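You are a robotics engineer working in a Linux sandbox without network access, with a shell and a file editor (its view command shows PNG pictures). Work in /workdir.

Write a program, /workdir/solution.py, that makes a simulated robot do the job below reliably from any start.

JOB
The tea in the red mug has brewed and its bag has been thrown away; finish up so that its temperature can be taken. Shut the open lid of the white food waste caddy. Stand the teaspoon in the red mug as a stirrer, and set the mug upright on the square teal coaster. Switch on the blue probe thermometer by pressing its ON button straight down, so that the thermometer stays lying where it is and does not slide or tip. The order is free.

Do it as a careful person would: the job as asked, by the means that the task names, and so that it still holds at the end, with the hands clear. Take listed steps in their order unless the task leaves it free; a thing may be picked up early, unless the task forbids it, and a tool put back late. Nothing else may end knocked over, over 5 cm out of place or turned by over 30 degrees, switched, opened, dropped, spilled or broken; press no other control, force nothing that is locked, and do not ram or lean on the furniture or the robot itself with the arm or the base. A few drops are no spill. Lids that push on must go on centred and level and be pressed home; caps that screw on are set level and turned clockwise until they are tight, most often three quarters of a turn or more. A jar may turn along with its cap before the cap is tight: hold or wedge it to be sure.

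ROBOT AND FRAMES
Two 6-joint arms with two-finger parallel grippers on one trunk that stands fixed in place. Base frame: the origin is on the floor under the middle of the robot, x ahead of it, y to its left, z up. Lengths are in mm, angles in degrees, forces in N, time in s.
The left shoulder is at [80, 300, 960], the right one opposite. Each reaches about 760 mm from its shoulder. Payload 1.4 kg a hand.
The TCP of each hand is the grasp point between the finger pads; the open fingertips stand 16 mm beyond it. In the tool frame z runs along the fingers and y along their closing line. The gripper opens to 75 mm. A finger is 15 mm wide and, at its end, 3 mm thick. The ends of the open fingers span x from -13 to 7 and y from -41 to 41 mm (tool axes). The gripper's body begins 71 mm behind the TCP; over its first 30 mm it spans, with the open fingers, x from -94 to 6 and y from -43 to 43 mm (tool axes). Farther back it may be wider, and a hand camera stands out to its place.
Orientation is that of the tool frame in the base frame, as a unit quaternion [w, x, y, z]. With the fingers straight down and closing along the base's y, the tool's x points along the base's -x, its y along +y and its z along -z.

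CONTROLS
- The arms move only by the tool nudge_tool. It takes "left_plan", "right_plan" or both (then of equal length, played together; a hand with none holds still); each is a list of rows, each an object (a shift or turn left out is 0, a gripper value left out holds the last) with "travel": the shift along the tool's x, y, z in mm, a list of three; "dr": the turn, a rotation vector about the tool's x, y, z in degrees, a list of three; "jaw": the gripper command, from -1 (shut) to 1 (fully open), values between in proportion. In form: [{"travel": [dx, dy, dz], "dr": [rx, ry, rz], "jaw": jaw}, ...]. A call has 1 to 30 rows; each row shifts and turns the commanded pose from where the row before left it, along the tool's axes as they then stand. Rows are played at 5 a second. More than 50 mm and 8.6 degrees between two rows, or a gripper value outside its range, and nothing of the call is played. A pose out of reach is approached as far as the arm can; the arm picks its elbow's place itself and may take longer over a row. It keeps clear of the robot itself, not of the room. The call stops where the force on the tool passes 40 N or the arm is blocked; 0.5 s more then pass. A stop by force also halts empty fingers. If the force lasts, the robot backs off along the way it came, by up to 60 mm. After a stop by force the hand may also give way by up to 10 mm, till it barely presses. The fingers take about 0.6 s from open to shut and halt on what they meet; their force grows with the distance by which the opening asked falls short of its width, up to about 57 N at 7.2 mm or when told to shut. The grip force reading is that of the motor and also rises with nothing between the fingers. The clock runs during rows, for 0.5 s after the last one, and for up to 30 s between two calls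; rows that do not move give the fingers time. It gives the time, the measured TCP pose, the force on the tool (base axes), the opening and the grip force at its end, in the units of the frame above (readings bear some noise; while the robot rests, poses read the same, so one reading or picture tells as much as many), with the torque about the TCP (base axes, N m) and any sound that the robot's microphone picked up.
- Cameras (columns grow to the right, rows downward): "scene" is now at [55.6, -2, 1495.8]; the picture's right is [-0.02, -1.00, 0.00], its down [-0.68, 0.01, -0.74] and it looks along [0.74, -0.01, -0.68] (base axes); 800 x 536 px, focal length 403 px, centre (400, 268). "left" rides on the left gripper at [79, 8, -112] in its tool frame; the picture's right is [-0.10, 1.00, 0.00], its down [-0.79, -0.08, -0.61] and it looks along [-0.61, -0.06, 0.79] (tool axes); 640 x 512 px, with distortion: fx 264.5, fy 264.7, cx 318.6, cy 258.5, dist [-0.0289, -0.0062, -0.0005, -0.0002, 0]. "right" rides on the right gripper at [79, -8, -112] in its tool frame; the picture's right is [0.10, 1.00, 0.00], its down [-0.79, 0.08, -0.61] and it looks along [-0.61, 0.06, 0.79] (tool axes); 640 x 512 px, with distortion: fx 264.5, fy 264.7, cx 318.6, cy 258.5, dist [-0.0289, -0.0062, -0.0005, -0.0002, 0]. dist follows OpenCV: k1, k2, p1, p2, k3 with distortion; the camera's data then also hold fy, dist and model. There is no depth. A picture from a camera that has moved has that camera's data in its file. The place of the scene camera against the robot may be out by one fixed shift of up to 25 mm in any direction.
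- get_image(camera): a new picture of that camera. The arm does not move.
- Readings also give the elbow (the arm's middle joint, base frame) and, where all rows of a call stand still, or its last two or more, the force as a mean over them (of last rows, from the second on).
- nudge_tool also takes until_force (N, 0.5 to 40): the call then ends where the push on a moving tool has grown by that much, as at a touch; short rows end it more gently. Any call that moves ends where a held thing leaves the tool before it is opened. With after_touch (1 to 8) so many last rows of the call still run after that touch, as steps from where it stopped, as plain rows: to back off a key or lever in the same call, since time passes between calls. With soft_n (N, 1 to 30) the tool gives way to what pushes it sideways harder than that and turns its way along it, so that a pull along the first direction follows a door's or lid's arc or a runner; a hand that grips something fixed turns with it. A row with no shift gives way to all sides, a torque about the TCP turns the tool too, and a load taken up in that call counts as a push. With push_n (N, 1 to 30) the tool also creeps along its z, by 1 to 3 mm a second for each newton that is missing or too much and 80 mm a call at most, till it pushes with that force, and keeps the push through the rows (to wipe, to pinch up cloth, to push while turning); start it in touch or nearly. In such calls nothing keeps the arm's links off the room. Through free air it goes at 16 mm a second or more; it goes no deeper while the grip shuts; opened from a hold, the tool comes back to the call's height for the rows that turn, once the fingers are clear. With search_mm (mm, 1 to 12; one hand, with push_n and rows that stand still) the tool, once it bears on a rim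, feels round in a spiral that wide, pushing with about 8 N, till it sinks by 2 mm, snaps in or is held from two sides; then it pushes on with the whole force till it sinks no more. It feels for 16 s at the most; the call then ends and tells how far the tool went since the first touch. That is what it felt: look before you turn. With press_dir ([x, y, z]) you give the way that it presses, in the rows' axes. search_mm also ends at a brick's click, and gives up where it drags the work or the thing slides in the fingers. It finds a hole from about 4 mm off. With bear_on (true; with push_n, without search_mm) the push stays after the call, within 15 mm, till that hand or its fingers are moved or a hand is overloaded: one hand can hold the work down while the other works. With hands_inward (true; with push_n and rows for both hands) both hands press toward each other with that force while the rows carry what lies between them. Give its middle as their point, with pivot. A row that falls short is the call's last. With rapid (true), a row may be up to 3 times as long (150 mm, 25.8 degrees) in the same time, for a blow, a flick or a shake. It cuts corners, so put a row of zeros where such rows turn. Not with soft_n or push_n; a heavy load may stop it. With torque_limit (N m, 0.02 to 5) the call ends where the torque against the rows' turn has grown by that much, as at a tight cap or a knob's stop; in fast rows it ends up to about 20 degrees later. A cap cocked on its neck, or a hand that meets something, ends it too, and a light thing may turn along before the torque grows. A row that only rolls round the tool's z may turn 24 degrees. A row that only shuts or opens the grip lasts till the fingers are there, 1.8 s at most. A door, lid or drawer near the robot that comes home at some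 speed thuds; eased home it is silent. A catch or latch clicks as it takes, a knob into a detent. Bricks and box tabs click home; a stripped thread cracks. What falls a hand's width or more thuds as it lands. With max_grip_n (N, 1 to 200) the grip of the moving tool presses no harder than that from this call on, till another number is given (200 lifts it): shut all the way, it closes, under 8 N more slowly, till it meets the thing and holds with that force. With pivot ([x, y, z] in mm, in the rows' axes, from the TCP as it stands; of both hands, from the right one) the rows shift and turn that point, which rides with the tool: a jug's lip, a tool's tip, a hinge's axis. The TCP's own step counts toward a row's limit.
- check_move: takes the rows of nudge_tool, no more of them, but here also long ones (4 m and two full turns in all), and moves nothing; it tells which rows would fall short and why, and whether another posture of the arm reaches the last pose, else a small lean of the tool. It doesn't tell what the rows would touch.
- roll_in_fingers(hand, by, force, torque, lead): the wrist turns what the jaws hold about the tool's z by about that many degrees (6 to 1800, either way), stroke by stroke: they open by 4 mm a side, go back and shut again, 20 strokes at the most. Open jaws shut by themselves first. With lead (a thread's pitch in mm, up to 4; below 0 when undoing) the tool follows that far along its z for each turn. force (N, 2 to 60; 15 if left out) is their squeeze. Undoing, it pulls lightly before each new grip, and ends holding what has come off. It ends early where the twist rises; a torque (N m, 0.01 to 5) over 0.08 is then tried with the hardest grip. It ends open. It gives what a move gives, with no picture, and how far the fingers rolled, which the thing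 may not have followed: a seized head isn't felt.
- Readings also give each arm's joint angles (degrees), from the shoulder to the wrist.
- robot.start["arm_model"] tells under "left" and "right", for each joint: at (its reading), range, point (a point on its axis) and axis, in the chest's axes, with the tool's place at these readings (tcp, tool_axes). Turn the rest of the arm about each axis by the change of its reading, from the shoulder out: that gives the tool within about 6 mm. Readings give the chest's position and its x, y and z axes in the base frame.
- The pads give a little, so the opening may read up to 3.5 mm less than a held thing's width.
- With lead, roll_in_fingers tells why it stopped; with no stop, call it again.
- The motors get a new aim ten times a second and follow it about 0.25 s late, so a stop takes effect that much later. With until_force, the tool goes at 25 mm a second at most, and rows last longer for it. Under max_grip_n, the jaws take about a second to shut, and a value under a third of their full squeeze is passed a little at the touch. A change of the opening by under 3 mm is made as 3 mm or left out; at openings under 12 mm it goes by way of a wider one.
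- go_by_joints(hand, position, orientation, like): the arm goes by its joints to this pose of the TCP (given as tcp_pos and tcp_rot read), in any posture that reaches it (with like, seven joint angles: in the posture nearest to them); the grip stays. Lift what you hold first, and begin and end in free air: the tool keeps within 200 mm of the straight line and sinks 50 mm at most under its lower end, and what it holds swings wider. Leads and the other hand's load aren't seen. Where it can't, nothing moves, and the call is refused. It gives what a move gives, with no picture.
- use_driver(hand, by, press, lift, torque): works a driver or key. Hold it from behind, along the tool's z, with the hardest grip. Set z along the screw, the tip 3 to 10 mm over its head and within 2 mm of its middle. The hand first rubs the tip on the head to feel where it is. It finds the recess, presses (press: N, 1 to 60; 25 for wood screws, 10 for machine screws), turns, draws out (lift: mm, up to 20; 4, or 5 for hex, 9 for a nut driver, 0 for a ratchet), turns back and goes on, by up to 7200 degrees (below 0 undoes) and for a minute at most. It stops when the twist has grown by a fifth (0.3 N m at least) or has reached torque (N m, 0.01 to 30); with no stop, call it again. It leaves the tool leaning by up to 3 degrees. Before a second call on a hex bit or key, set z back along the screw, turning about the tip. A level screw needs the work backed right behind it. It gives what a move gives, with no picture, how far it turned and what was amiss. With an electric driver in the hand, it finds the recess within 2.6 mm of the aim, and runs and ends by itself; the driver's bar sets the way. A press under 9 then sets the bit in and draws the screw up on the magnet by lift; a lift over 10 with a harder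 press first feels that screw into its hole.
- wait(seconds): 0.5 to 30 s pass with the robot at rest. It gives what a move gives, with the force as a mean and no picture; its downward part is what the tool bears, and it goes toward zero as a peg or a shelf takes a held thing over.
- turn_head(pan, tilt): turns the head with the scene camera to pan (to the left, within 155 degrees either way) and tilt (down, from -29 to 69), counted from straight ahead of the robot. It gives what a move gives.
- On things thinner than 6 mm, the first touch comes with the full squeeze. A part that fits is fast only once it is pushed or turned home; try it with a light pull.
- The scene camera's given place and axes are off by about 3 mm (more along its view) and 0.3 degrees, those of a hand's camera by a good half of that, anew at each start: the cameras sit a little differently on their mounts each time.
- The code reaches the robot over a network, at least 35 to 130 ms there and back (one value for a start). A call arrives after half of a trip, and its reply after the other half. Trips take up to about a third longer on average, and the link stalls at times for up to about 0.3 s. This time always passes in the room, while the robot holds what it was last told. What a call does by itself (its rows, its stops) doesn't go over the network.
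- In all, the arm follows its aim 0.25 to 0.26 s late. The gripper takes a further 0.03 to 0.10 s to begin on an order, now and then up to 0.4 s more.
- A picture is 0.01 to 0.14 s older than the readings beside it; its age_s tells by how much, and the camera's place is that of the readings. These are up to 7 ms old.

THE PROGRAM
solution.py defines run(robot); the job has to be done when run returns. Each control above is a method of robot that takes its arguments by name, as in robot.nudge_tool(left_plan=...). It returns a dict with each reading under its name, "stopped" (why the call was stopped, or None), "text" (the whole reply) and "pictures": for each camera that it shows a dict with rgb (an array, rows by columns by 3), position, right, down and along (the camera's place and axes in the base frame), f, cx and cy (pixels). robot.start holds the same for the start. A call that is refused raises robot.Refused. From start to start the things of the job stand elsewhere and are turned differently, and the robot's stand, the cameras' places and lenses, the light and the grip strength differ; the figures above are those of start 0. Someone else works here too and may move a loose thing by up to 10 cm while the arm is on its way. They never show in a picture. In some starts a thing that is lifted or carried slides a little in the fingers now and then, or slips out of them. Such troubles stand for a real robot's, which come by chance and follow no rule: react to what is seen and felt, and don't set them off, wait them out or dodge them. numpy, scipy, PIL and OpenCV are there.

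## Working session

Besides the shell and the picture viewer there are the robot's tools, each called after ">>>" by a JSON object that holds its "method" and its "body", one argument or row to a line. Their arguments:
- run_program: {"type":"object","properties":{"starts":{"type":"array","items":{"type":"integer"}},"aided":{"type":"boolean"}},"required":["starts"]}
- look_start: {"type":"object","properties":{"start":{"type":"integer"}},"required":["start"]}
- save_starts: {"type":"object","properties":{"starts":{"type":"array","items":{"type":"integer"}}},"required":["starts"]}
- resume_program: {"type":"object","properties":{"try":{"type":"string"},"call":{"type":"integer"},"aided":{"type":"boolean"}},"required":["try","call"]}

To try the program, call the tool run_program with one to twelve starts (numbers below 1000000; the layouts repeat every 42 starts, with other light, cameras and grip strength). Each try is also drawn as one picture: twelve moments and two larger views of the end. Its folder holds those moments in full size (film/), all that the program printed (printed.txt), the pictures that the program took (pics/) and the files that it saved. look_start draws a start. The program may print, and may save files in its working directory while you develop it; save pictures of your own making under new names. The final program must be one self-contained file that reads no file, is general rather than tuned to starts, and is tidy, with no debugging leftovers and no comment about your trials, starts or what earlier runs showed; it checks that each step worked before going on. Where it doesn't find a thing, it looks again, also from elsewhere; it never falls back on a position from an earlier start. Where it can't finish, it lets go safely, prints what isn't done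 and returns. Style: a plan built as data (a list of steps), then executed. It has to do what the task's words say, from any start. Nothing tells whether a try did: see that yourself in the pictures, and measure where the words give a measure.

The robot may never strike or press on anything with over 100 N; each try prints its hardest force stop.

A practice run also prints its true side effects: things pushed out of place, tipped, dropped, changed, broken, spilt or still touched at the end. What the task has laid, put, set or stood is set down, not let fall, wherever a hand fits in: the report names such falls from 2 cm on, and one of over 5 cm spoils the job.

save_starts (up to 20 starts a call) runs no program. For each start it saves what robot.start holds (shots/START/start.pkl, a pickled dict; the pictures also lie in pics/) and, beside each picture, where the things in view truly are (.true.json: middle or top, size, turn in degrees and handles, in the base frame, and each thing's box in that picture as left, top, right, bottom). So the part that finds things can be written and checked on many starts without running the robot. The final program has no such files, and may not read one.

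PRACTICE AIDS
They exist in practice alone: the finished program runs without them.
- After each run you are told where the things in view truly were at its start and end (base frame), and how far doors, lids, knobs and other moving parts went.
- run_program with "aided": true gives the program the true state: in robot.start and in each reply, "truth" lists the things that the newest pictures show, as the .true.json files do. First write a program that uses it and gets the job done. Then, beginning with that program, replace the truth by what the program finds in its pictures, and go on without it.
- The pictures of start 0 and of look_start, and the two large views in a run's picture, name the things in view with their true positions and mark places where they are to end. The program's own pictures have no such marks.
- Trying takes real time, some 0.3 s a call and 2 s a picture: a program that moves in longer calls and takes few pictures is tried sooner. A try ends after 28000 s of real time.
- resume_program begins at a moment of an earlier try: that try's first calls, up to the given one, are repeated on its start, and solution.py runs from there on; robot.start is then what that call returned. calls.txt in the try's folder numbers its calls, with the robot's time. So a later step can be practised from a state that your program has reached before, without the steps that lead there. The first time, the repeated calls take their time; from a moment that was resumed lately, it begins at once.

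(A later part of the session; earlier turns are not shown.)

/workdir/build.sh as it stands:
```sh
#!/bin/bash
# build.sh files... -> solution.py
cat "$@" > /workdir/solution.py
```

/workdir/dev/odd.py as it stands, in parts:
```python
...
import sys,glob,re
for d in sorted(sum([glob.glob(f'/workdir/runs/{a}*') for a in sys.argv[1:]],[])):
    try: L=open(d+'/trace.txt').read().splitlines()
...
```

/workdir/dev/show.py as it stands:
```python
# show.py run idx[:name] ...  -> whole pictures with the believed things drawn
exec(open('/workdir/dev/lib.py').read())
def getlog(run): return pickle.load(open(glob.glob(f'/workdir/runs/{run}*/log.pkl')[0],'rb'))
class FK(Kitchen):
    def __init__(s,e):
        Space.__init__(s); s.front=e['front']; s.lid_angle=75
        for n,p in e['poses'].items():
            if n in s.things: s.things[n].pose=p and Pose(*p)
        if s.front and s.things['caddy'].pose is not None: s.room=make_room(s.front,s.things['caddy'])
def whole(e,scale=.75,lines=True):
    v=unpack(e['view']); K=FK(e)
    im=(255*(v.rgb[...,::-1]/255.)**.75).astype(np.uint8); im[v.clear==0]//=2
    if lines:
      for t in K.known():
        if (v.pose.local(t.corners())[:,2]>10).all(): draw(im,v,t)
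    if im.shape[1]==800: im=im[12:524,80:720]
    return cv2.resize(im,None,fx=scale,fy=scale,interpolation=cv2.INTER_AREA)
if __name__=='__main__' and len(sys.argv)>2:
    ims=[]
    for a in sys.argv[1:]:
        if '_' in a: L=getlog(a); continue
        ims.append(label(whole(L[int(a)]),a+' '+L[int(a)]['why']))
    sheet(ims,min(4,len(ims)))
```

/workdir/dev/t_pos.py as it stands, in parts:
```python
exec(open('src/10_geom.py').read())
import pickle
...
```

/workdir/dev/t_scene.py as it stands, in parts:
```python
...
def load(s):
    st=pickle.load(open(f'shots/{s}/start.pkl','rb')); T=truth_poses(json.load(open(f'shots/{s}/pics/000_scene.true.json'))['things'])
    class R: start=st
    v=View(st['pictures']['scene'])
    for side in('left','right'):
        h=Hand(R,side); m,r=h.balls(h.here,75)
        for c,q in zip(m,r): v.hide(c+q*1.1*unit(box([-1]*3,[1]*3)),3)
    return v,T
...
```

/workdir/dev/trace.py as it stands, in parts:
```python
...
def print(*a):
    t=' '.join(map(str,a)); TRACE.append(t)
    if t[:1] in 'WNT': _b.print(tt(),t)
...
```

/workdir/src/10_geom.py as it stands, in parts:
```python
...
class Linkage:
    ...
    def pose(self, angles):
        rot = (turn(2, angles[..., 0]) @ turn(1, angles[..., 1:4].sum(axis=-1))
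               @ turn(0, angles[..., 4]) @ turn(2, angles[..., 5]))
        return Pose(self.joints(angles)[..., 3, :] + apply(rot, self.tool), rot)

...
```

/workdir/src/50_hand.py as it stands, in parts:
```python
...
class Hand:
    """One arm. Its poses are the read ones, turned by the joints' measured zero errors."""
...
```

```bash
cd /workdir && sed -n 1,45p runs/033_start106/trace.txt | cut -c1-200; echo; sed -n 1,30p runs/033_start84/trace.txt | cut -c1-200
```

```text
  30 align [ 12.  -13.4   5.1] [array([-2.2,  2.9, -2.7]), array([ 0.5, -1.1,  0.6])] [array([2.8, 2.8, 0.2]), array([-1.7, -0.5, -3.2])]
  58   #13 inspect caddy r sup 0.86 dz 2 moved 6 err [0, 7, 0] yaw 2 tilt 0/0
  58   lid 75.3 sup 0.75 true 75.0
  58 EASIEST ['lid', 'caddy'] left p94
  72   #14 lid track 0.75 [ -7.7 -11.6   3.8]
 104   #16 inspect caddy r sup 0.82 dz -1 moved 1 err [1, 7, 0] yaw 3 tilt 0/0
 104   lid -0.6 sup 0.82 true -0.0
 118   #18 inspect spoon l sup 0.93 dz 6 moved 4 err [1, -3, 0] yaw -1 tilt 0/0
 131   #20 inspect coaster r sup 0.86 dz -1 moved 7 err [-1, 3, 0] yaw 0 tilt 0/0
 142   #21 inspect mug l sup 0.88 dz -5 moved 4 err [6, -3, 0] yaw -4 tilt 0/0
 142   handle err [6, -3, 0] yaw -5 tilt 0/0
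 142 MOVE mug left at [-24.  24.  89.] p66 open 32 lifts False -> [610. 197. 900.] yaw 176 p66 final False e27/41
 151   #22 track mug l sup 0.90 dz 4 moved 3 err [3, -1, 0] yaw -5 tilt 0/0
 166   #23 hold w 10.3 sup 0.72 shift [-1. -3.  2.] turn [-0.  1.  8.] z 903 err [5, -7, 6] yaw -3 tilt 1/3
 174   #24 hold w 9.4 sup 0.87 shift [-5. -3.  0.] turn [-2.  4. -0.] z 904 err [2, 1, 10] yaw -1 tilt 5/6
 195   #27 inspect coaster r sup 0.87 dz 1 moved 0 err [-1, 3, 0] yaw 0 tilt 0/0
 206   #28 inspect mug l sup 0.74 dz 0 moved 3 err [1, -1, 0] yaw -0 tilt 0/0
 206   handle err [1, -1, 0] yaw 0 tilt 0/0
 206 MOVE mug left at [60. -0. 77.] p72 open 40 lifts True -> [742. -61. 906.] yaw 142 p72 final True e110/33
 214   #29 track coaster l sup 1.00 dz 0 moved 9 err [-1, -6, 0] yaw 0 tilt 0/0
 221   #30 track mug l sup 0.76 dz -1 moved 1 err [2, -1, 0] yaw 0 tilt 0/0
 234   #31 hold w 10.6 sup 0.70 shift [ 1. -0. -1.] turn [1. 0. 0.] z 920 err [2, -1, 3] yaw 0 tilt 1/0
 243   #32 hold w 10.6 sup 0.70 shift [ 0.  0. -0.] turn [0. 0. 1.] z 940 err [2, -5, 9] yaw 2 tilt 2/1
While trying to set the mug on the coaster: the left arm was stopped (stopped in row 2 (left hand): the arm was blocked; the commanded pose is now the measured one)
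 265   #35 inspect mug r sup 0.85 dz -2 moved 9 err [6, 4, 0] yaw -1 tilt 0/0
 265   #35 mug_is_on_coaster coaster S sup 0.99 dz 1 moved 8 err [2, 3, 0] yaw -0 tilt 0/0
 278   #37 inspect spoon l sup 0.95 dz 1 moved 1 err [-1, -3, 0] yaw -2 tilt 0/0
 278 MOVE spoon left at [-4. -0. 15.] p40 open 30 lifts True -> [478.  66. 900.] yaw 90 p40 final False e46/62
 285   #38 track spoon l sup 0.91 dz 1 moved 2 err [-3, -2, 0] yaw -0 tilt 0/0
 299   #39 hold w 8.4 sup 0.95 shift [-0. -1.  2.] turn [-2.  4. -1.] z 930 err [-4, -1, 6] yaw 0 tilt 4/4
 306   #40 hold w 8.4 sup 0.62 shift [ 0. -0.  0.] turn [-0.  0.  0.] z 929 err [0, -1, 6] yaw -0 tilt 0/3
 327   #43 inspect spoon l sup 0.99 dz 2 moved 2 err [-2, -2, 0] yaw 1 tilt 0/0
 327 MOVE spoon right at [-50.   0.  15.] p40 open 30 lifts True -> [ 477. -194.  900.] yaw 79 p40 final False e46/73
 341   #44 track spoon r sup 0.88 dz 4 moved 2 err [-3, 0, 0] yaw 1 tilt 0/0
 356   #45 hold w 11.3 sup 0.00 shift [0. 0. 0.] turn [0. 0. 0.] z 929 err [-2, -1, 1] yaw 1 tilt 0/0
 362   #46 hold w 11.3 sup 0.00 shift [0. 0. 0.] turn [0. 0. 0.] z 927 err [-1, -5, -3] yaw 0 tilt 1/0
 381   #49 inspect spoon r sup 0.96 dz -2 moved 2 err [0, -1, 0] yaw 1 tilt 0/0
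 381 MOVE spoon right at [-46.   0.  16.] p20 open 30 lifts True -> [745. -62. 978.] yaw 20 p86 final True e75/52
 389   #50 track spoon r sup 0.83 dz 0 moved 4 err [0, -5, 0] yaw 1 tilt 0/0
 404   #51 hold w 11.4 sup 0.94 shift [ 3. -1. -1.] turn [-0. -1. -1.] z 928 err [0, -3, -1] yaw 0 tilt 1/0
 412   #52 hold w 11.8 sup 0.82 shift [-0. -0. -0.] turn [-1. -0.  0.] z 1108 err [3, -2, 71] yaw 1 tilt 106/106
 433   #56 stirrer lining 99
 443   #58 inspect thermometer r sup 0.94 dz -1 moved 2 err [0, -1, 0] yaw 0 tilt 0/0
 443 EASIEST ['thermometer', 'worktop'] right p8
 449   #59 track thermometer r sup 0.91 dz 2 moved 1 err [0, 0, 0] yaw 0 tilt 0/0

  30 align [ 6.9 13.4  0.9] [array([ 1.8,  1. , -5.6]), array([-3. , -2.9, -1.9])] [array([ 2.3, -1.5,  2.7]), array([ 0.9, -0.3,  6.3])]
  68   #13 inspect caddy r sup 0.85 dz 0 moved 12 err [0, 9, 0] yaw 3 tilt 0/0
  68   lid 76.3 sup 0.67 true 75.0
  68 EASIEST ['lid', 'caddy'] left p86
  81   #14 lid track 0.74 [ -0.5 -10.9   0.8]
  98   heard thud
 114   #16 inspect caddy r sup 0.79 dz 1 moved 10 err [-2, 0, 0] yaw -3 tilt 0/0
 114   lid -0.3 sup 0.78 true -0.0
 127   #18 inspect spoon l sup 0.95 dz -4 moved 3 err [6, -3, 0] yaw 1 tilt 0/0
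 138   #20 inspect coaster r sup 1.00 dz -5 moved 3 err [2, -1, 0] yaw 0 tilt 0/0
 141   #21 inspect mug r sup 0.83 dz 0 moved 13 err [8, 9, 0] yaw -2 tilt 0/0
 141   handle err [8, 9, 0] yaw -2 tilt 0/0
 141 MOVE mug left at [15. 30. 83.] p58 open 32 lifts True -> [540. -14. 900.] yaw 145 p58 final False e28/73
 164   #22 track mug l sup 0.82 dz 4 moved 15 err [14, -5, 0] yaw -2 tilt 0/0
While trying to set the mug on the coaster: a pose is out of the left arm's reach
 200   #24 inspect coaster r sup 1.00 dz 0 moved 0 err [2, -1, 0] yaw 0 tilt 0/0
 209   #25 inspect mug l sup 0.81 dz -1 moved 10 err [10, -7, 0] yaw 125 tilt 0/0
 220   #26 inspect mug r sup 0.86 dz -1 moved 16 err [5, 9, 0] yaw -2 tilt 0/0
 220   handle err [5, 9, 0] yaw -2 tilt 0/0
 220 MOVE mug left at [60. -0. 78.] p66 open 40 lifts True -> [ 539. -220.  906.] yaw 98 p66 final True e69/31
 234   #27 track coaster l sup 0.82 dz 4 moved 11 err [6, -11, 0] yaw 0 tilt 0/0
 239   #28 track mug l sup 0.72 dz -2 moved 14 err [12, -3, 0] yaw -2 tilt 0/0
 251   #29 hold w 10.4 sup 0.62 shift [-6.  1.  1.] turn [-1. -0. -1.] z 919 err [16, -1, 4] yaw -2 tilt 1/0
 259   #30 hold w 10.4 sup 0.63 shift [1. 1. 1.] turn [2. 1. 0.] z 935 err [8, -12, 9] yaw -1 tilt 2/1
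 281   #33 inspect mug r sup 0.75 dz 2 moved 11 err [3, -1, 0] yaw -1 tilt 0/0
 281   #33 mug_is_on_coaster coaster S sup 1.00 dz -3 moved 10 err [1, -1, 0] yaw 0 tilt 0/0
 293   #35 inspect spoon l sup 0.96 dz -5 moved 0 err [6, -3, 0] yaw 0 tilt 0/0
 293 MOVE spoon right at [-46.   0.  16.] p20 open 30 lifts True -> [ 546. -220.  979.] yaw -87 p70 final True e44/103
 306   #36 track spoon r sup 0.84 dz 4 moved 10 err [-3, -2, 0] yaw 0 tilt 0/0
 316   #37 hold w 11.3 sup 0.87 shift [-1.  1. -1.] turn [ 0. -0.  0.] z 926 err [-3, -3, 0] yaw 1 tilt 1/1
```

```bash
cd /workdir && ls runs/033_start106; grep -n -i "block" runs/033_start106/calls.txt | cut -c1-300; awk -F'[ \t]+' '{print}' runs/033_start106/calls.txt | sed -n 98,125p | cut -c1-200; cat dev/x_aims.py; cat dev/t_path.py
```

```text
aims.pkl
calls.txt
film
film.png
log.pkl
pics
printed.txt
solution.py
trace.txt
98 233.0 s nudge_tool
99 234.0 s nudge_tool
100 234.1 s get_image
101 241.9 s nudge_tool
102 242.9 s nudge_tool
103 243.0 s get_image
104 244.2 s get_image
105 245.8 s nudge_tool
106 247.3 s nudge_tool
107 248.5 s nudge_tool
108 249.9 s nudge_tool
109 252.1 s nudge_tool
110 258.8 s nudge_tool
111 258.9 s get_image
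112 265.4 s nudge_tool
113 265.4 s get_image
114 271.6 s nudge_tool
115 271.7 s get_image
116 278.3 s nudge_tool
117 278.4 s get_image
118 281.1 s nudge_tool
119 283.9 s nudge_tool
120 284.9 s nudge_tool
121 284.9 s get_image
122 286.7 s nudge_tool
123 287.7 s nudge_tool
124 288.6 s nudge_tool
125 289.6 s nudge_tool
AIMS=[]
_play=Hand.play
def play(s,aims):
    rec=dict(side=s.side,t=NOW['t'],n=len(LOG),here=s.here,aim=s.aim,aims=aims,errors=s.errors,offset=s.offset,opening=s.opening,why=[f.name for f in __import__('traceback').extract_stack()[-5:-1]]); AIMS.append(rec)
    try: _play(s,aims)
    finally: rec['after']=s.here; pickle.dump(AIMS,open('aims.pkl','wb'))
Hand.play=play
import sys; args=sys.argv[1:]; sys.argv=sys.argv[:1]
exec(open('/workdir/dev/t_plan.py').read())
run,i=args[0],int(args[1])
L=pickle.load(open(f'runs/{run}/log.pkl','rb')); e=L[i]; K=world(0)
for n,p in e['poses'].items(): K.things[n].pose=p and Pose(*p)
K.front=e['front']; K.room=make_room(K.front,K.things['caddy'])
for A in [a for a in pickle.load(open(f'runs/{run}/aims.pkl','rb')) if a['n']==i+1]:
    h=K.hands[A['side']=='right']; h.errors,h.offset,h.here=A['errors'],A['offset'],A['here']; h.opening=A['opening']
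    print(A['why'],len(A['aims']),h.offset,'after',(A['after']-A['aims'][-1]).round(1))
    th=K.things[e['load']] if e['load'] else None
    if th: hold=Pose(*e['tool']).undone()@th.pose
    T=e['T']['mug']; mug=K.things['mug']; true=mug.at(lying(T[0],T[1],T[2],T[3]))
    print(mug.pose.pos,true.pose.pos)
    for a in A['aims']:
        m,r=h.balls(a,h.opening); g=mug.gap(m)-r; g2=true.gap(m)-r
        s=''
        if th:
            P=h.pose(a)@hold; b=P.carry(th.balls[:,:3]); gs=mug.gap(b)-th.balls[:,3]; s=f'load {gs.min():.0f} true {(true.gap(b)-th.balls[:,3]).min():.0f} tip {P.carry([SPOON_TIP])[0].round()}'
        print(a.round(),h.pose(a).pos.round(),f'hand {g.min():.0f} ball {g.argmin()} {m[g.argmin()].round()} true {g2.min():.0f}',s)
```

```bash
cd /workdir && python - <<'E'
import pickle,numpy as np
np.set_printoptions(precision=1,suppress=True,linewidth=200)
exec(open('dev/lib.py').read())
st=pickle.load(open('shots/22/start.pkl','rb'))
class R: start=st
h=Hand(R,'left')
print(h.linkage.limits)
for A in pickle.load(open('runs/033_start106/aims.pkl','rb')):
    if 233<A['t']<253:
        h.errors,h.offset=A['errors'],A['offset']
        print(round(A['t'],1),A['side'],A['why'],len(A['aims']),'\n   here',A['here'],h.pose(A['here']).pos,'\n   aim ',A['aim'],'\n   end ',A['aims'][-1],h.pose(A['aims'][-1]).pos,'\n   aft ',A['after'],h.pose(A['after']).pos)
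E
python dev/show.py 033_start106 31 32 33
```

```text
[[-173.   148. ]
 [ -88.   118. ]
 [  10.   161.3]
 [ -74.3  101.7]
 [ -88.    88. ]
 [-118.   118. ]]
234.0 left ['move_mug', 'make_move', 'bring', 'follow'] 31 
   here [-16.2   7.4 106.5  -8.8 -13.8  -3.9] [556.9 197.3 998.1] 
   aim  [-16.2   5.2 105.4 -15.3 -13.9  -4.2] 
   end  [-26.9  58.5  18.8  17.7   8.1   3.9] [ 703.7  -41.5 1071.5] 
   aft  [-26.8  59.7  20.9  23.7   7.7   4. ] [ 696.2  -35.4 1016.7]
242.9 left ['make_move', 'set_down', 'go', 'follow'] 3 
   here [-26.8  60.4  19.2  24.7   7.8   4. ] [ 696.9  -35.7 1017.6] 
   aim  [-26.9  58.5  18.8  17.7   8.1   3.9] 
   end  [-26.3  60.4  14.6  20.6   9.4   5.1] [ 706.2  -38.4 1071.7] 
   aft  [-26.5  61.1  17.9  25.4   8.9   4.9] [ 698.   -34.9 1017.5]
245.8 left ['make_move', 'set_down', 'settle', 'follow'] 1 
   here [-26.5  61.1  17.9  25.4   8.9   4.9] [ 698.   -34.9 1017.5] 
   aim  [-26.3  60.4  14.6  20.6   9.4   5.1] 
   end  [-26.5  61.3  13.7  22.4   9.3   4.7] [ 704.8  -40.2 1060.7] 
   aft  [-26.6  62.1  17.3  30.    8.7   4.7] [690.4 -32.1 993.2]
247.3 left ['carry_out', 'withdraw', 'go', 'follow'] 2 
   here [-26.6  62.1  17.3  30.    8.7   4.7] [690.4 -32.1 993.2] 
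   aim  [-26.6  62.1  17.3  30.    8.7   4.7] 
   end  [-26.6  60.6  21.5  26.9   8.7   4.7] [690.1 -32.  988.9] 
   aft  [-26.6  61.6  20.1  26.    8.7   4.5] [694.  -34.3 991. ]
249.9 left ['withdraw', 'let_go', 'leave', 'follow'] 7 
   here [-26.6  61.7  20.3  24.9   8.8   4.5] [695.8 -35.7 993. ] 
   aim  [-26.6  60.6  21.5  26.9   8.7   4.7] 
   end  [-26.6  78.5 -25.2  53.9   8.7   4.7] [ 676.5  -25.4 1033.6] 
   aft  [-26.6  60.   12.7  31.9   8.8   4.6] [ 688.9  -31.5 1047.5]
252.1 left ['withdraw', 'park', 'travel', 'follow'] 29 
   here [-26.6  60.   12.7  31.9   8.8   4.6] [ 688.9  -31.5 1047.5] 
   aim  [-26.6  60.7  10.5  36.1   8.7   4.7] 
   end  [ 35.3 -14.3  83.1  88.6  -2.8   0.1] [ 256.5  439.1 1059.9] 
   aft  [ 36.8 -16.2  89.4  82.3   0.8   0.8] [ 263.4  439.2 1040.9]
```

View /tmp/s.png

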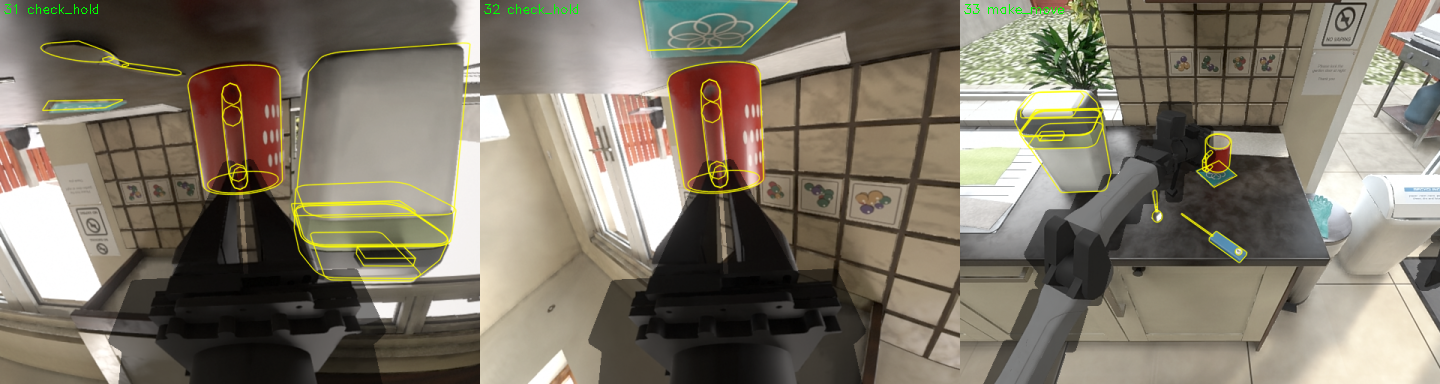

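```bash
cd /workdir && python - <<'E'
p='src/10_geom.py'
s=open(p).read()
head='''"""Finishes the tea: shuts the caddy, sets the mug on its coaster, stands the spoon in it, and switches on the thermometer.

The plan is the list of steps at the end of the file. Each step has a check that looks whether its goal holds, and an
action that is taken until it does. Things are found by fitting their outlines to the pictures, first from the head and
then from near by. Lengths are in mm, angles in degrees and forces in N.
"""
'''
head=head.replace('''"""Finishes the tea: shuts the caddy, sets the mug on its coaster, stands the spoon in it, and switches on the thermometer.''','''"""Shuts the caddy, sets the mug on its coaster, stands the teaspoon in the mug, and switches on the thermometer.''')
if not s.startswith('"""'): open(p,'w').write(head+s)
E
./build.sh src/*.py && awk 'length>120{print FILENAME": "FNR": "length}' solution.py; python -m pyflakes solution.py 2>&1 | head; grep -n -i -E "truth|open\(|pickle|debug|start [0-9]|trial" solution.py; wc -l solution.py
python - <<'E'
import ast,re,collections
src=open('/workdir/solution.py').read(); t=ast.parse(src)
names=[n.name for n in ast.walk(t) if isinstance(n,(ast.FunctionDef,ast.ClassDef))]+[x.id for n in t.body if isinstance(n,ast.Assign) for tt in n.targets for x in ast.walk(tt) if isinstance(x,ast.Name)]
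print([n for n in names if len(re.findall(r'\b'+n+r'\b',src))<2])
E
```

```text
python3.13: No module named pyflakes
463:    trials = vectors(*grid(*[np.arange(-9, 9.1, 1.5)] * 3))
464:    misses = off_square(normals @ inverse(from_vector(trials)))
465:    best = trials[np.argmax(np.exp(-(misses / 1.2) ** 2) @ weight)]
670:    trials = [lid.at(caddy.pose @ lid_pose(angle)) for angle in range(0, 81, 4)]
671:    fix = best_fit(snap(view, trial, [caddy], [0.7, 0.7, 0.7, 0.1, 10, 0.1], (5, 3, 2)) for trial in trials)
1766 solution.py
['__matmul__', '__add__']
```

```bash
cd /workdir && sed -i 's/\btrials\b/guesses/g; s/\btrial\b/guess/g' src/*.py && ./build.sh src/*.py && awk 'length>120{print FILENAME": "FNR": "length}' solution.py; grep -n "guesses" solution.py; python -c "import sys; sys.path.insert(0,'.'); import solution" && rm -rf __pycache__ && cp solution.py old/sol_034_clean.py
```

```text
463:    guesses = vectors(*grid(*[np.arange(-9, 9.1, 1.5)] * 3))
464:    misses = off_square(normals @ inverse(from_vector(guesses)))
465:    best = guesses[np.argmax(np.exp(-(misses / 1.2) ** 2) @ weight)]
670:    guesses = [lid.at(caddy.pose @ lid_pose(angle)) for angle in range(0, 81, 4)]
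671:    fix = best_fit(snap(view, guess, [caddy], [0.7, 0.7, 0.7, 0.1, 10, 0.1], (5, 3, 2)) for guess in guesses)
```

>>> {"method": "run_program", "body": {
  "starts": [32,33,34,35,36,37,38,39,40,41]
}}

```text
start 32: the program ran to its end; ended at 439 s after 218 calls; force stops 0; side effects: none; picture: runs/034_start32/film.png
truly, at the start (base frame, mm): caddy lid middle [708.0, 200.0, 1155.0], turned to 75.0 degrees (shut 0.0, open 75.0); probe thermometer button middle [462.0, -82.0, 918.0], slid to -0.0 (shut 0.0, open 3.0); teaspoon middle [460.0, 49.0, 905.0], turned 22.0 degrees; mug middle [670.0, 5.0, 946.0], turned -74.0 degrees; coaster middle [693.0, -205.0, 903.0], turned 140.0 degrees; probe thermometer middle [452.0, -173.0, 908.0], turned -96.0 degrees; cleaning cloth middle [521.0, 515.0, 906.0], its own corners [[493.0, 642.0, 904.0], [458.0, 406.0, 904.0], [461.0, 405.0, 906.0], [495.0, 639.0, 906.0]], 56% lying open; food waste caddy middle [660.0, 200.0, 1008.0], turned -90.0 degrees; dishwasher door middle [430.0, 450.0, 520.0], turned to -0.0 degrees (shut 0.0, open 88.0); end cupboard door middle [409.0, -137.0, 511.0], turned to 0.0 degrees (shut 0.0, open 105.0)
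truly, at the end (base frame, mm): caddy lid middle [659.0, 200.0, 1145.0], turned to -0.0 degrees (shut 0.0, open 75.0); probe thermometer button middle [462.0, -82.0, 918.0], slid to -0.0 (shut 0.0, open 3.0); teaspoon middle [723.0, -196.0, 976.0], turned -167.0 degrees; mug middle [694.0, -220.0, 952.0], turned -101.0 degrees; coaster middle [693.0, -205.0, 903.0], turned 140.0 degrees; probe thermometer middle [452.0, -173.0, 908.0], turned -96.0 degrees; cleaning cloth middle [521.0, 515.0, 906.0], its own corners [[493.0, 642.0, 904.0], [458.0, 406.0, 904.0], [461.0, 405.0, 906.0], [495.0, 639.0, 906.0]], 56% lying open
truly, parts that move: caddy lid turns from 0 (shut) to 75 (open) degrees: 75 at the start, -0 to 75 on the way, -0 at the end; probe thermometer button slides from 0 (shut) to 3 (open) mm: -0 at the start, -0 to 3 on the way, -0 at the end; dishwasher door turns from 0 (shut) to 88 (open) degrees: -0 at the start, -0 to -0 on the way, -0 at the end; end cupboard door turns from 0 (shut) to 105 (open) degrees: 0 at the start, 0 to 0 on the way, 0 at the end
The job is done.

start 33: the program ran to its end; ended at 329 s after 148 calls; force stops 0; side effects: none; picture: runs/034_start33/film.png
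truly, at the start (base frame, mm): caddy lid middle [708.0, 200.0, 1155.0], turned to 75.0 degrees (shut 0.0, open 75.0); probe thermometer button middle [401.0, -146.0, 918.0], slid to -0.0 (shut 0.0, open 3.0); teaspoon middle [449.0, 122.0, 905.0], turned -167.0 degrees; mug middle [656.0, -36.0, 946.0], turned -39.0 degrees; coaster middle [502.0, -277.0, 903.0], turned 150.0 degrees; probe thermometer middle [401.0, -238.0, 908.0], turned -90.0 degrees; cleaning cloth middle [521.0, 515.0, 906.0], its own corners [[493.0, 642.0, 904.0], [458.0, 406.0, 904.0], [461.0, 405.0, 906.0], [495.0, 639.0, 906.0]], 56% lying open; food waste caddy middle [660.0, 200.0, 1008.0], turned -90.0 degrees; dishwasher door middle [430.0, 450.0, 520.0], turned to -0.0 degrees (shut 0.0, open 88.0); end cupboard door middle [409.0, -137.0, 511.0], turned to 0.0 degrees (shut 0.0, open 105.0)
truly, at the end (base frame, mm): caddy lid middle [659.0, 200.0, 1145.0], turned to -0.0 degrees (shut 0.0, open 75.0); probe thermometer button middle [401.0, -146.0, 918.0], slid to -0.0 (shut 0.0, open 3.0); teaspoon middle [527.0, -268.0, 975.0], turned -165.0 degrees; mug middle [515.0, -292.0, 952.0], turned -54.0 degrees; coaster middle [502.0, -277.0, 903.0], turned 150.0 degrees; probe thermometer middle [401.0, -237.0, 908.0], turned -90.0 degrees; cleaning cloth middle [521.0, 515.0, 906.0], its own corners [[493.0, 642.0, 904.0], [458.0, 406.0, 904.0], [461.0, 405.0, 906.0], [495.0, 639.0, 906.0]], 56% lying open
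truly, parts that move: caddy lid turns from 0 (shut) to 75 (open) degrees: 75 at the start, -0 to 75 on the way, -0 at the end; probe thermometer button slides from 0 (shut) to 3 (open) mm: -0 at the start, -0 to 3 on the way, -0 at the end; dishwasher door turns from 0 (shut) to 88 (open) degrees: -0 at the start, -0 to -0 on the way, -0 at the end; end cupboard door turns from 0 (shut) to 105 (open) degrees: 0 at the start, 0 to 0 on the way, 0 at the end
The job is done.

start 34: the program ran to its end; ended at 458 s after 199 calls; force stops 0; side effects: none; picture: runs/034_start34/film.png
truly, at the start (base frame, mm): caddy lid middle [808.0, 300.0, 1155.0], turned to 75.0 degrees (shut 0.0, open 75.0); probe thermometer button middle [584.0, -143.0, 918.0], slid to -0.0 (shut 0.0, open 3.0); teaspoon middle [495.0, 5.0, 905.0], turned -81.0 degrees; mug middle [650.0, 52.0, 946.0], turned -46.0 degrees; coaster middle [682.0, -113.0, 903.0], turned 96.0 degrees; probe thermometer middle [552.0, -228.0, 908.0], turned -110.0 degrees; food waste caddy middle [760.0, 300.0, 1008.0], turned -90.0 degrees; cleaning cloth middle [621.0, 615.0, 906.0], its own corners [[593.0, 742.0, 904.0], [558.0, 506.0, 904.0], [561.0, 505.0, 906.0], [595.0, 739.0, 906.0]], 56% lying open
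truly, at the end (base frame, mm): caddy lid middle [759.0, 300.0, 1145.0], turned to -0.0 degrees (shut 0.0, open 75.0); probe thermometer button middle [584.0, -143.0, 918.0], slid to -0.0 (shut 0.0, open 3.0); teaspoon middle [677.0, -98.0, 966.0], turned -37.0 degrees; mug middle [683.0, -123.0, 952.0], turned -90.0 degrees; coaster middle [682.0, -113.0, 903.0], turned 96.0 degrees; probe thermometer middle [552.0, -228.0, 908.0], turned -110.0 degrees; cleaning cloth middle [621.0, 615.0, 906.0], its own corners [[593.0, 742.0, 904.0], [558.0, 506.0, 904.0], [561.0, 505.0, 906.0], [595.0, 739.0, 906.0]], 56% lying open
truly, parts that move: caddy lid turns from 0 (shut) to 75 (open) degrees: 75 at the start, -0 to 75 on the way, -0 at the end; probe thermometer button slides from 0 (shut) to 3 (open) mm: -0 at the start, -0 to 3 on the way, -0 at the end; end cupboard door turns from 0 (shut) to 105 (open) degrees: 0 at the start, 0 to 0 on the way, 0 at the end
While trying to shut the caddy's lid: cannot reach the lid
While trying to shut the caddy's lid: cannot reach the lid
While trying to shut the caddy's lid: cannot reach the lid
The job is done.

start 35: the program ran to its end; ended at 353 s after 158 calls; force stops 0; side effects: none; picture: runs/034_start35/film.png
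truly, at the start (base frame, mm): caddy lid middle [708.0, 250.0, 1155.0], turned to 75.0 degrees (shut 0.0, open 75.0); probe thermometer button middle [514.0, -235.0, 918.0], slid to -0.0 (shut 0.0, open 3.0); teaspoon middle [470.0, 47.0, 905.0], turned 51.0 degrees; mug middle [622.0, 66.0, 946.0], turned 2.0 degrees; coaster middle [648.0, -166.0, 903.0], turned 63.0 degrees; probe thermometer middle [472.0, -153.0, 908.0], turned 118.0 degrees; cleaning cloth middle [521.0, 565.0, 906.0], its own corners [[493.0, 692.0, 904.0], [458.0, 456.0, 904.0], [461.0, 455.0, 906.0], [495.0, 689.0, 906.0]], 56% lying open; food waste caddy middle [660.0, 250.0, 1008.0], turned -90.0 degrees; dishwasher door middle [430.0, 500.0, 520.0], turned to -0.0 degrees (shut 0.0, open 88.0); end cupboard door middle [409.0, -87.0, 511.0], turned to 0.0 degrees (shut 0.0, open 105.0)
truly, at the end (base frame, mm): caddy lid middle [659.0, 250.0, 1145.0], turned to -0.0 degrees (shut 0.0, open 75.0); probe thermometer button middle [514.0, -235.0, 918.0], slid to -0.0 (shut 0.0, open 3.0); teaspoon middle [673.0, -153.0, 975.0], turned -163.0 degrees; mug middle [667.0, -171.0, 952.0], turned -25.0 degrees; coaster middle [648.0, -166.0, 903.0], turned 63.0 degrees; probe thermometer middle [472.0, -153.0, 908.0], turned 118.0 degrees; cleaning cloth middle [521.0, 565.0, 906.0], its own corners [[493.0, 692.0, 904.0], [458.0, 456.0, 904.0], [461.0, 455.0, 906.0], [495.0, 689.0, 906.0]], 56% lying open; food waste caddy middle [660.0, 250.0, 1008.0], turned -90.0 degrees
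truly, parts that move: caddy lid turns from 0 (shut) to 75 (open) degrees: 75 at the start, -0 to 75 on the way, -0 at the end; probe thermometer button slides from 0 (shut) to 3 (open) mm: -0 at the start, -0 to 3 on the way, -0 at the end; dishwasher door turns from 0 (shut) to 88 (open) degrees: -0 at the start, -0 to -0 on the way, -0 at the end; end cupboard door turns from 0 (shut) to 105 (open) degrees: 0 at the start, 0 to 0 on the way, 0 at the end
The job is done.

start 36: the program ran to its end; ended at 285 s after 140 calls; force stops 0; side effects: none; picture: runs/034_start36/film.png
truly, at the start (base frame, mm): caddy lid middle [708.0, 100.0, 1155.0], turned to 75.0 degrees (shut 0.0, open 75.0); probe thermometer button middle [379.0, -222.0, 918.0], slid to -0.0 (shut 0.0, open 3.0); teaspoon middle [516.0, -135.0, 905.0], turned -159.0 degrees; mug middle [672.0, -101.0, 946.0], turned 147.0 degrees; coaster middle [674.0, -416.0, 903.0], turned 52.0 degrees; probe thermometer middle [469.0, -237.0, 908.0], turned -9.0 degrees; cleaning cloth middle [521.0, 415.0, 906.0], its own corners [[493.0, 542.0, 904.0], [458.0, 306.0, 904.0], [461.0, 305.0, 906.0], [495.0, 539.0, 906.0]], 56% lying open; dishwasher door middle [430.0, 350.0, 520.0], turned to -0.0 degrees (shut 0.0, open 88.0); end cupboard door middle [409.0, -237.0, 511.0], turned to 0.0 degrees (shut 0.0, open 105.0); food waste caddy middle [660.0, 100.0, 1008.0], turned -90.0 degrees
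truly, at the end (base frame, mm): caddy lid middle [659.0, 100.0, 1145.0], turned to -0.0 degrees (shut 0.0, open 75.0); probe thermometer button middle [379.0, -222.0, 918.0], slid to -0.0 (shut 0.0, open 3.0); teaspoon middle [695.0, -416.0, 973.0], turned 167.0 degrees; mug middle [667.0, -397.0, 952.0], turned 116.0 degrees; coaster middle [674.0, -416.0, 903.0], turned 52.0 degrees; probe thermometer middle [469.0, -237.0, 908.0], turned -9.0 degrees; cleaning cloth middle [521.0, 415.0, 906.0], its own corners [[493.0, 542.0, 904.0], [458.0, 306.0, 904.0], [461.0, 305.0, 906.0], [495.0, 539.0, 906.0]], 56% lying open
truly, parts that move: caddy lid turns from 0 (shut) to 75 (open) degrees: 75 at the start, -0 to 75 on the way, -0 at the end; probe thermometer button slides from 0 (shut) to 3 (open) mm: -0 at the start, -0 to 3 on the way, -0 at the end; dishwasher door turns from 0 (shut) to 88 (open) degrees: -0 at the start, -0 to -0 on the way, -0 at the end; end cupboard door turns from 0 (shut) to 105 (open) degrees: 0 at the start, 0 to 0 on the way, 0 at the end
The job is done.

start 37: the program ran to its end; ended at 340 s after 155 calls; force stops 0; side effects: none; picture: runs/034_start37/film.png
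truly, at the start (base frame, mm): caddy lid middle [708.0, 200.0, 1155.0], turned to 75.0 degrees (shut 0.0, open 75.0); probe thermometer button middle [381.0, -103.0, 918.0], slid to -0.0 (shut 0.0, open 3.0); teaspoon middle [501.0, 122.0, 905.0], turned 15.0 degrees; mug middle [539.0, -33.0, 946.0], turned -27.0 degrees; coaster middle [547.0, -269.0, 903.0], turned 96.0 degrees; probe thermometer middle [407.0, -191.0, 908.0], turned -73.0 degrees; cleaning cloth middle [521.0, 515.0, 906.0], its own corners [[493.0, 642.0, 904.0], [458.0, 406.0, 904.0], [461.0, 405.0, 906.0], [495.0, 639.0, 906.0]], 56% lying open; food waste caddy middle [660.0, 200.0, 1008.0], turned -90.0 degrees; dishwasher door middle [430.0, 450.0, 520.0], turned to -0.0 degrees (shut 0.0, open 88.0); end cupboard door middle [409.0, -137.0, 511.0], turned to 0.0 degrees (shut 0.0, open 105.0)
truly, at the end (base frame, mm): caddy lid middle [660.0, 200.0, 1146.0], turned to 1.4 degrees (shut 0.0, open 75.0); probe thermometer button middle [381.0, -103.0, 918.0], slid to -0.0 (shut 0.0, open 3.0); teaspoon middle [566.0, -284.0, 975.0], turned 120.0 degrees; mug middle [553.0, -285.0, 952.0], turned -85.0 degrees; coaster middle [547.0, -269.0, 903.0], turned 96.0 degrees; probe thermometer middle [407.0, -191.0, 908.0], turned -73.0 degrees; cleaning cloth middle [521.0, 515.0, 906.0], its own corners [[493.0, 642.0, 904.0], [458.0, 406.0, 904.0], [461.0, 405.0, 906.0], [495.0, 639.0, 906.0]], 56% lying open
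truly, parts that move: caddy lid turns from 0 (shut) to 75 (open) degrees: 75 at the start, 1.4 to 75 on the way, 1.4 at the end; probe thermometer button slides from 0 (shut) to 3 (open) mm: -0 at the start, -0 to 3 on the way, -0 at the end; dishwasher door turns from 0 (shut) to 88 (open) degrees: -0 at the start, -0 to -0 on the way, -0 at the end; end cupboard door turns from 0 (shut) to 105 (open) degrees: 0 at the start, 0 to 0 on the way, 0 at the end
While trying to stand the teaspoon in the mug: the spoon is not where it was
The job is done.

start 38: the program ran to its end; ended at 676 s after 334 calls; force stops 0; side effects: none; picture: runs/034_start38/film.png
truly, at the start (base frame, mm): caddy lid middle [758.0, 150.0, 1155.0], turned to 75.0 degrees (shut 0.0, open 75.0); probe thermometer button middle [544.0, -221.0, 918.0], slid to -0.0 (shut 0.0, open 3.0); teaspoon middle [510.0, -65.0, 905.0], turned -61.0 degrees; mug middle [665.0, -189.0, 946.0], turned -1.0 degrees; coaster middle [696.0, -352.0, 903.0], turned -120.0 degrees; probe thermometer middle [523.0, -310.0, 908.0], turned -103.0 degrees; cleaning cloth middle [571.0, 465.0, 906.0], its own corners [[543.0, 592.0, 904.0], [508.0, 356.0, 904.0], [511.0, 355.0, 906.0], [545.0, 589.0, 906.0]], 56% lying open; dishwasher door middle [480.0, 400.0, 520.0], turned to -0.0 degrees (shut 0.0, open 88.0); end cupboard door middle [459.0, -187.0, 511.0], turned to 0.0 degrees (shut 0.0, open 105.0); food waste caddy middle [710.0, 150.0, 1008.0], turned -90.0 degrees
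truly, at the end (base frame, mm): caddy lid middle [709.0, 150.0, 1145.0], turned to -0.0 degrees (shut 0.0, open 75.0); probe thermometer button middle [544.0, -221.0, 918.0], slid to -0.0 (shut 0.0, open 3.0); teaspoon middle [680.0, -337.0, 974.0], turned 1.0 degrees; mug middle [716.0, -349.0, 952.0], turned -37.0 degrees; coaster middle [700.0, -352.0, 903.0], turned -120.0 degrees; probe thermometer middle [523.0, -310.0, 908.0], turned -103.0 degrees; cleaning cloth middle [571.0, 465.0, 906.0], its own corners [[543.0, 592.0, 904.0], [508.0, 356.0, 904.0], [511.0, 355.0, 906.0], [545.0, 589.0, 906.0]], 56% lying open
truly, parts that move: caddy lid turns from 0 (shut) to 75 (open) degrees: 75 at the start, -0 to 75 on the way, -0 at the end; probe thermometer button slides from 0 (shut) to 3 (open) mm: -0 at the start, -0 to 3 on the way, -0 at the end; dishwasher door turns from 0 (shut) to 88 (open) degrees: -0 at the start, -0 to -0 on the way, -0 at the end; end cupboard door turns from 0 (shut) to 105 (open) degrees: 0 at the start, 0 to 0 on the way, 0 at the end
While trying to set the mug on the coaster: the right arm was stopped (stopped in row 6 (right hand): the held thing left the tool; the commanded pose is now the measured one)
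While trying to set the mug on the coaster: the right arm was stopped (stopped in row 12 (right hand): the held thing left the tool; the commanded pose is now the measured one)
While trying to set the mug on the coaster: the mug is not where it was
While trying to set the mug on the coaster: the right arm was stopped (stopped in row 10 (right hand): the held thing left the tool; the commanded pose is now the measured one)
While trying to stand the teaspoon in the mug: the right arm was stopped (stopped in row 8 (right hand): the held thing left the tool; the commanded pose is now the measured one)
While trying to stand the teaspoon in the mug: the right arm was stopped (stopped in row 14 (right hand): the held thing left the tool; the commanded pose is now the measured one)
The job is done.

start 39: the program ran to its end; ended at 310 s after 145 calls; force stops 0; side effects: none; picture: runs/034_start39/film.png
truly, at the start (base frame, mm): caddy lid middle [708.0, 150.0, 1155.0], turned to 75.0 degrees (shut 0.0, open 75.0); probe thermometer button middle [498.0, -236.0, 918.0], slid to -0.0 (shut 0.0, open 3.0); teaspoon middle [415.0, -37.0, 905.0], turned 64.0 degrees; mug middle [562.0, -81.0, 946.0], turned -46.0 degrees; coaster middle [606.0, -224.0, 903.0], turned 102.0 degrees; probe thermometer middle [436.0, -303.0, 908.0], turned -133.0 degrees; cleaning cloth middle [521.0, 465.0, 906.0], its own corners [[493.0, 592.0, 904.0], [458.0, 356.0, 904.0], [461.0, 355.0, 906.0], [495.0, 589.0, 906.0]], 56% lying open; dishwasher door middle [430.0, 400.0, 520.0], turned to -0.0 degrees (shut 0.0, open 88.0); food waste caddy middle [660.0, 150.0, 1008.0], turned -90.0 degrees; end cupboard door middle [409.0, -187.0, 511.0], turned to 0.0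 degrees (shut 0.0, open 105.0)
truly, at the end (base frame, mm): caddy lid middle [659.0, 150.0, 1145.0], turned to -0.0 degrees (shut 0.0, open 75.0); probe thermometer button middle [498.0, -236.0, 918.0], slid to -0.0 (shut 0.0, open 3.0); teaspoon middle [633.0, -210.0, 976.0], turned -158.0 degrees; mug middle [611.0, -239.0, 952.0], turned -84.0 degrees; coaster middle [607.0, -224.0, 903.0], turned 102.0 degrees; probe thermometer middle [436.0, -303.0, 908.0], turned -133.0 degrees; cleaning cloth middle [521.0, 465.0, 906.0], its own corners [[493.0, 592.0, 904.0], [458.0, 356.0, 904.0], [461.0, 355.0, 906.0], [495.0, 589.0, 906.0]], 56% lying open
truly, parts that move: caddy lid turns from 0 (shut) to 75 (open) degrees: 75 at the start, -0 to 75 on the way, -0 at the end; probe thermometer button slides from 0 (shut) to 3 (open) mm: -0 at the start, -0 to 3 on the way, -0 at the end; dishwasher door turns from 0 (shut) to 88 (open) degrees: -0 at the start, -0 to -0 on the way, -0 at the end; end cupboard door turns from 0 (shut) to 105 (open) degrees: 0 at the start, 0 to 0 on the way, 0 at the end
The job is done.

start 40: the program ran to its end; ended at 411 s after 192 calls; force stops 0; side effects: none; picture: runs/034_start40/film.png
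truly, at the start (base frame, mm): caddy lid middle [758.0, 200.0, 1155.0], turned to 75.0 degrees (shut 0.0, open 75.0); probe thermometer button middle [432.0, -169.0, 918.0], slid to -0.0 (shut 0.0, open 3.0); teaspoon middle [507.0, -1.0, 905.0], turned -120.0 degrees; mug middle [732.0, -64.0, 946.0], turned -178.0 degrees; coaster middle [621.0, -286.0, 903.0], turned 40.0 degrees; probe thermometer middle [523.0, -169.0, 908.0], turned 0.0 degrees; cleaning cloth middle [571.0, 515.0, 906.0], its own corners [[543.0, 642.0, 904.0], [508.0, 406.0, 904.0], [511.0, 405.0, 906.0], [545.0, 639.0, 906.0]], 56% lying open; food waste caddy middle [710.0, 200.0, 1008.0], turned -90.0 degrees; dishwasher door middle [480.0, 450.0, 520.0], turned to -0.0 degrees (shut 0.0, open 88.0); end cupboard door middle [459.0, -137.0, 511.0], turned to 0.0 degrees (shut 0.0, open 105.0)
truly, at the end (base frame, mm): caddy lid middle [709.0, 200.0, 1145.0], turned to -0.0 degrees (shut 0.0, open 75.0); probe thermometer button middle [432.0, -169.0, 918.0], slid to -0.0 (shut 0.0, open 3.0); teaspoon middle [600.0, -284.0, 972.0], turned 10.0 degrees; mug middle [601.0, -280.0, 952.0], turned 174.0 degrees; coaster middle [621.0, -286.0, 903.0], turned 40.0 degrees; probe thermometer middle [523.0, -169.0, 908.0], turned 0.0 degrees; cleaning cloth middle [571.0, 515.0, 906.0], its own corners [[543.0, 642.0, 904.0], [508.0, 406.0, 904.0], [511.0, 405.0, 906.0], [545.0, 639.0, 906.0]], 56% lying open
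truly, parts that move: caddy lid turns from 0 (shut) to 75 (open) degrees: 75 at the start, -0 to 75 on the way, -0 at the end; probe thermometer button slides from 0 (shut) to 3 (open) mm: -0 at the start, -0 to 3 on the way, -0 at the end; dishwasher door turns from 0 (shut) to 88 (open) degrees: -0 at the start, -0 to -0 on the way, -0 at the end; end cupboard door turns from 0 (shut) to 105 (open) degrees: 0 at the start, 0 to 0 on the way, 0 at the end
While trying to stand the teaspoon in the mug: the spoon is not where it was
The job is done.

start 41: the program ran to its end; ended at 324 s after 155 calls; force stops 0; side effects: none; picture: runs/034_start41/film.png
truly, at the start (base frame, mm): caddy lid middle [708.0, 250.0, 1155.0], turned to 75.0 degrees (shut 0.0, open 75.0); probe thermometer button middle [475.0, -52.0, 918.0], slid to -0.0 (shut 0.0, open 3.0); teaspoon middle [441.0, 66.0, 905.0], turned 131.0 degrees; mug middle [642.0, -68.0, 946.0], turned 76.0 degrees; coaster middle [589.0, -239.0, 903.0], turned 67.0 degrees; probe thermometer middle [424.0, -129.0, 908.0], turned -124.0 degrees; cleaning cloth middle [521.0, 565.0, 906.0], its own corners [[493.0, 692.0, 904.0], [458.0, 456.0, 904.0], [461.0, 455.0, 906.0], [495.0, 689.0, 906.0]], 56% lying open; food waste caddy middle [660.0, 250.0, 1008.0], turned -90.0 degrees; dishwasher door middle [430.0, 500.0, 520.0], turned to -0.0 degrees (shut 0.0, open 88.0); end cupboard door middle [409.0, -87.0, 511.0], turned to 0.0 degrees (shut 0.0, open 105.0)
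truly, at the end (base frame, mm): caddy lid middle [659.0, 250.0, 1145.0], turned to -0.0 degrees (shut 0.0, open 75.0); probe thermometer button middle [475.0, -52.0, 918.0], slid to -0.0 (shut 0.0, open 3.0); teaspoon middle [614.0, -233.0, 976.0], turned -169.0 degrees; mug middle [600.0, -223.0, 952.0], turned 54.0 degrees; coaster middle [589.0, -239.0, 903.0], turned 67.0 degrees; probe thermometer middle [424.0, -129.0, 908.0], turned -124.0 degrees; cleaning cloth middle [521.0, 565.0, 906.0], its own corners [[493.0, 692.0, 904.0], [458.0, 456.0, 904.0], [461.0, 455.0, 906.0], [495.0, 689.0, 906.0]], 56% lying open; food waste caddy middle [660.0, 250.0, 1008.0], turned -90.0 degrees
truly, parts that move: caddy lid turns from 0 (shut) to 75 (open) degrees: 75 at the start, -0 to 75 on the way, -0 at the end; probe thermometer button slides from 0 (shut) to 3 (open) mm: -0 at the start, -0 to 3 on the way, -0 at the end; dishwasher door turns from 0 (shut) to 88 (open) degrees: -0 at the start, -0 to -0 on the way, -0 at the end; end cupboard door turns from 0 (shut) to 105 (open) degrees: 0 at the start, 0 to 0 on the way, 0 at the end
The job is done.
```

```bash
cd /workdir && ls runs/034_start34 runs/034_start34/film; python -c "
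import cv2
im=cv2.imread('runs/034_start34/film.png'); print(im.shape)"
```

```text
runs/034_start34:
calls.txt
film
film.png
pics
printed.txt
solution.py

runs/034_start34/film:
00_0s.png
01_32s.png
02_61s.png
03_82s.png
04_113s.png
05_165s.png
06_225s.png
07_297s.png
08_379s.png
09_421s.png
10_425s.png
11_458s.png
(1000, 1280, 3)
```

View /workdir/runs/034_start38/film.png

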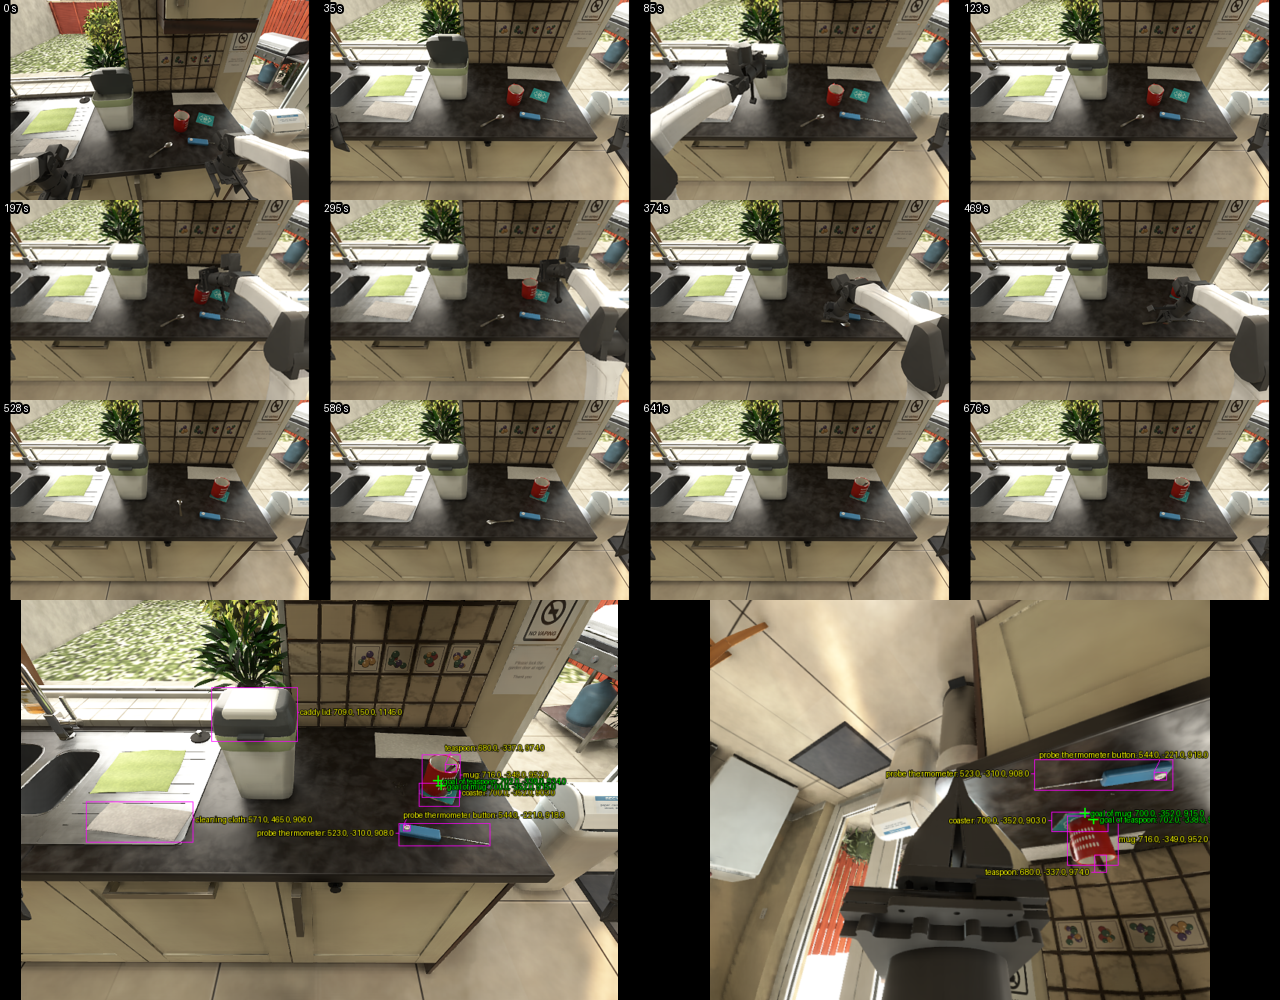

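```bash
cd /workdir && cat > dev/ends.py <<'E'
# ends.py RUNPREFIX -> the mug and the caddy in each try's last frame
import cv2,glob,sys,numpy as np
ims=[]
for d in sorted(sum([glob.glob(f'/workdir/runs/{a}*') for a in sys.argv[1:]],[])):
    im=cv2.imread(sorted(glob.glob(d+'/film/*.png'))[-1]); h,w=im.shape[:2]
    c=im[int(.17*h):int(.68*h),int(.24*w):int(.86*w)]; c=(255*(c/255.)**.8).astype(np.uint8)
    c=cv2.resize(c,(560,int(560*c.shape[0]/c.shape[1])),interpolation=cv2.INTER_CUBIC); cv2.putText(c,d.split('_')[-1],(4,16),0,.55,(0,255,0),2); ims.append(c)
while len(ims)%3: ims.append(ims[0]*0)
cv2.imwrite('/tmp/s.png',np.vstack([np.hstack(ims[i:i+3]) for i in range(0,len(ims),3)]))
E
python dev/ends.py 034
```

```text
(no output)
```

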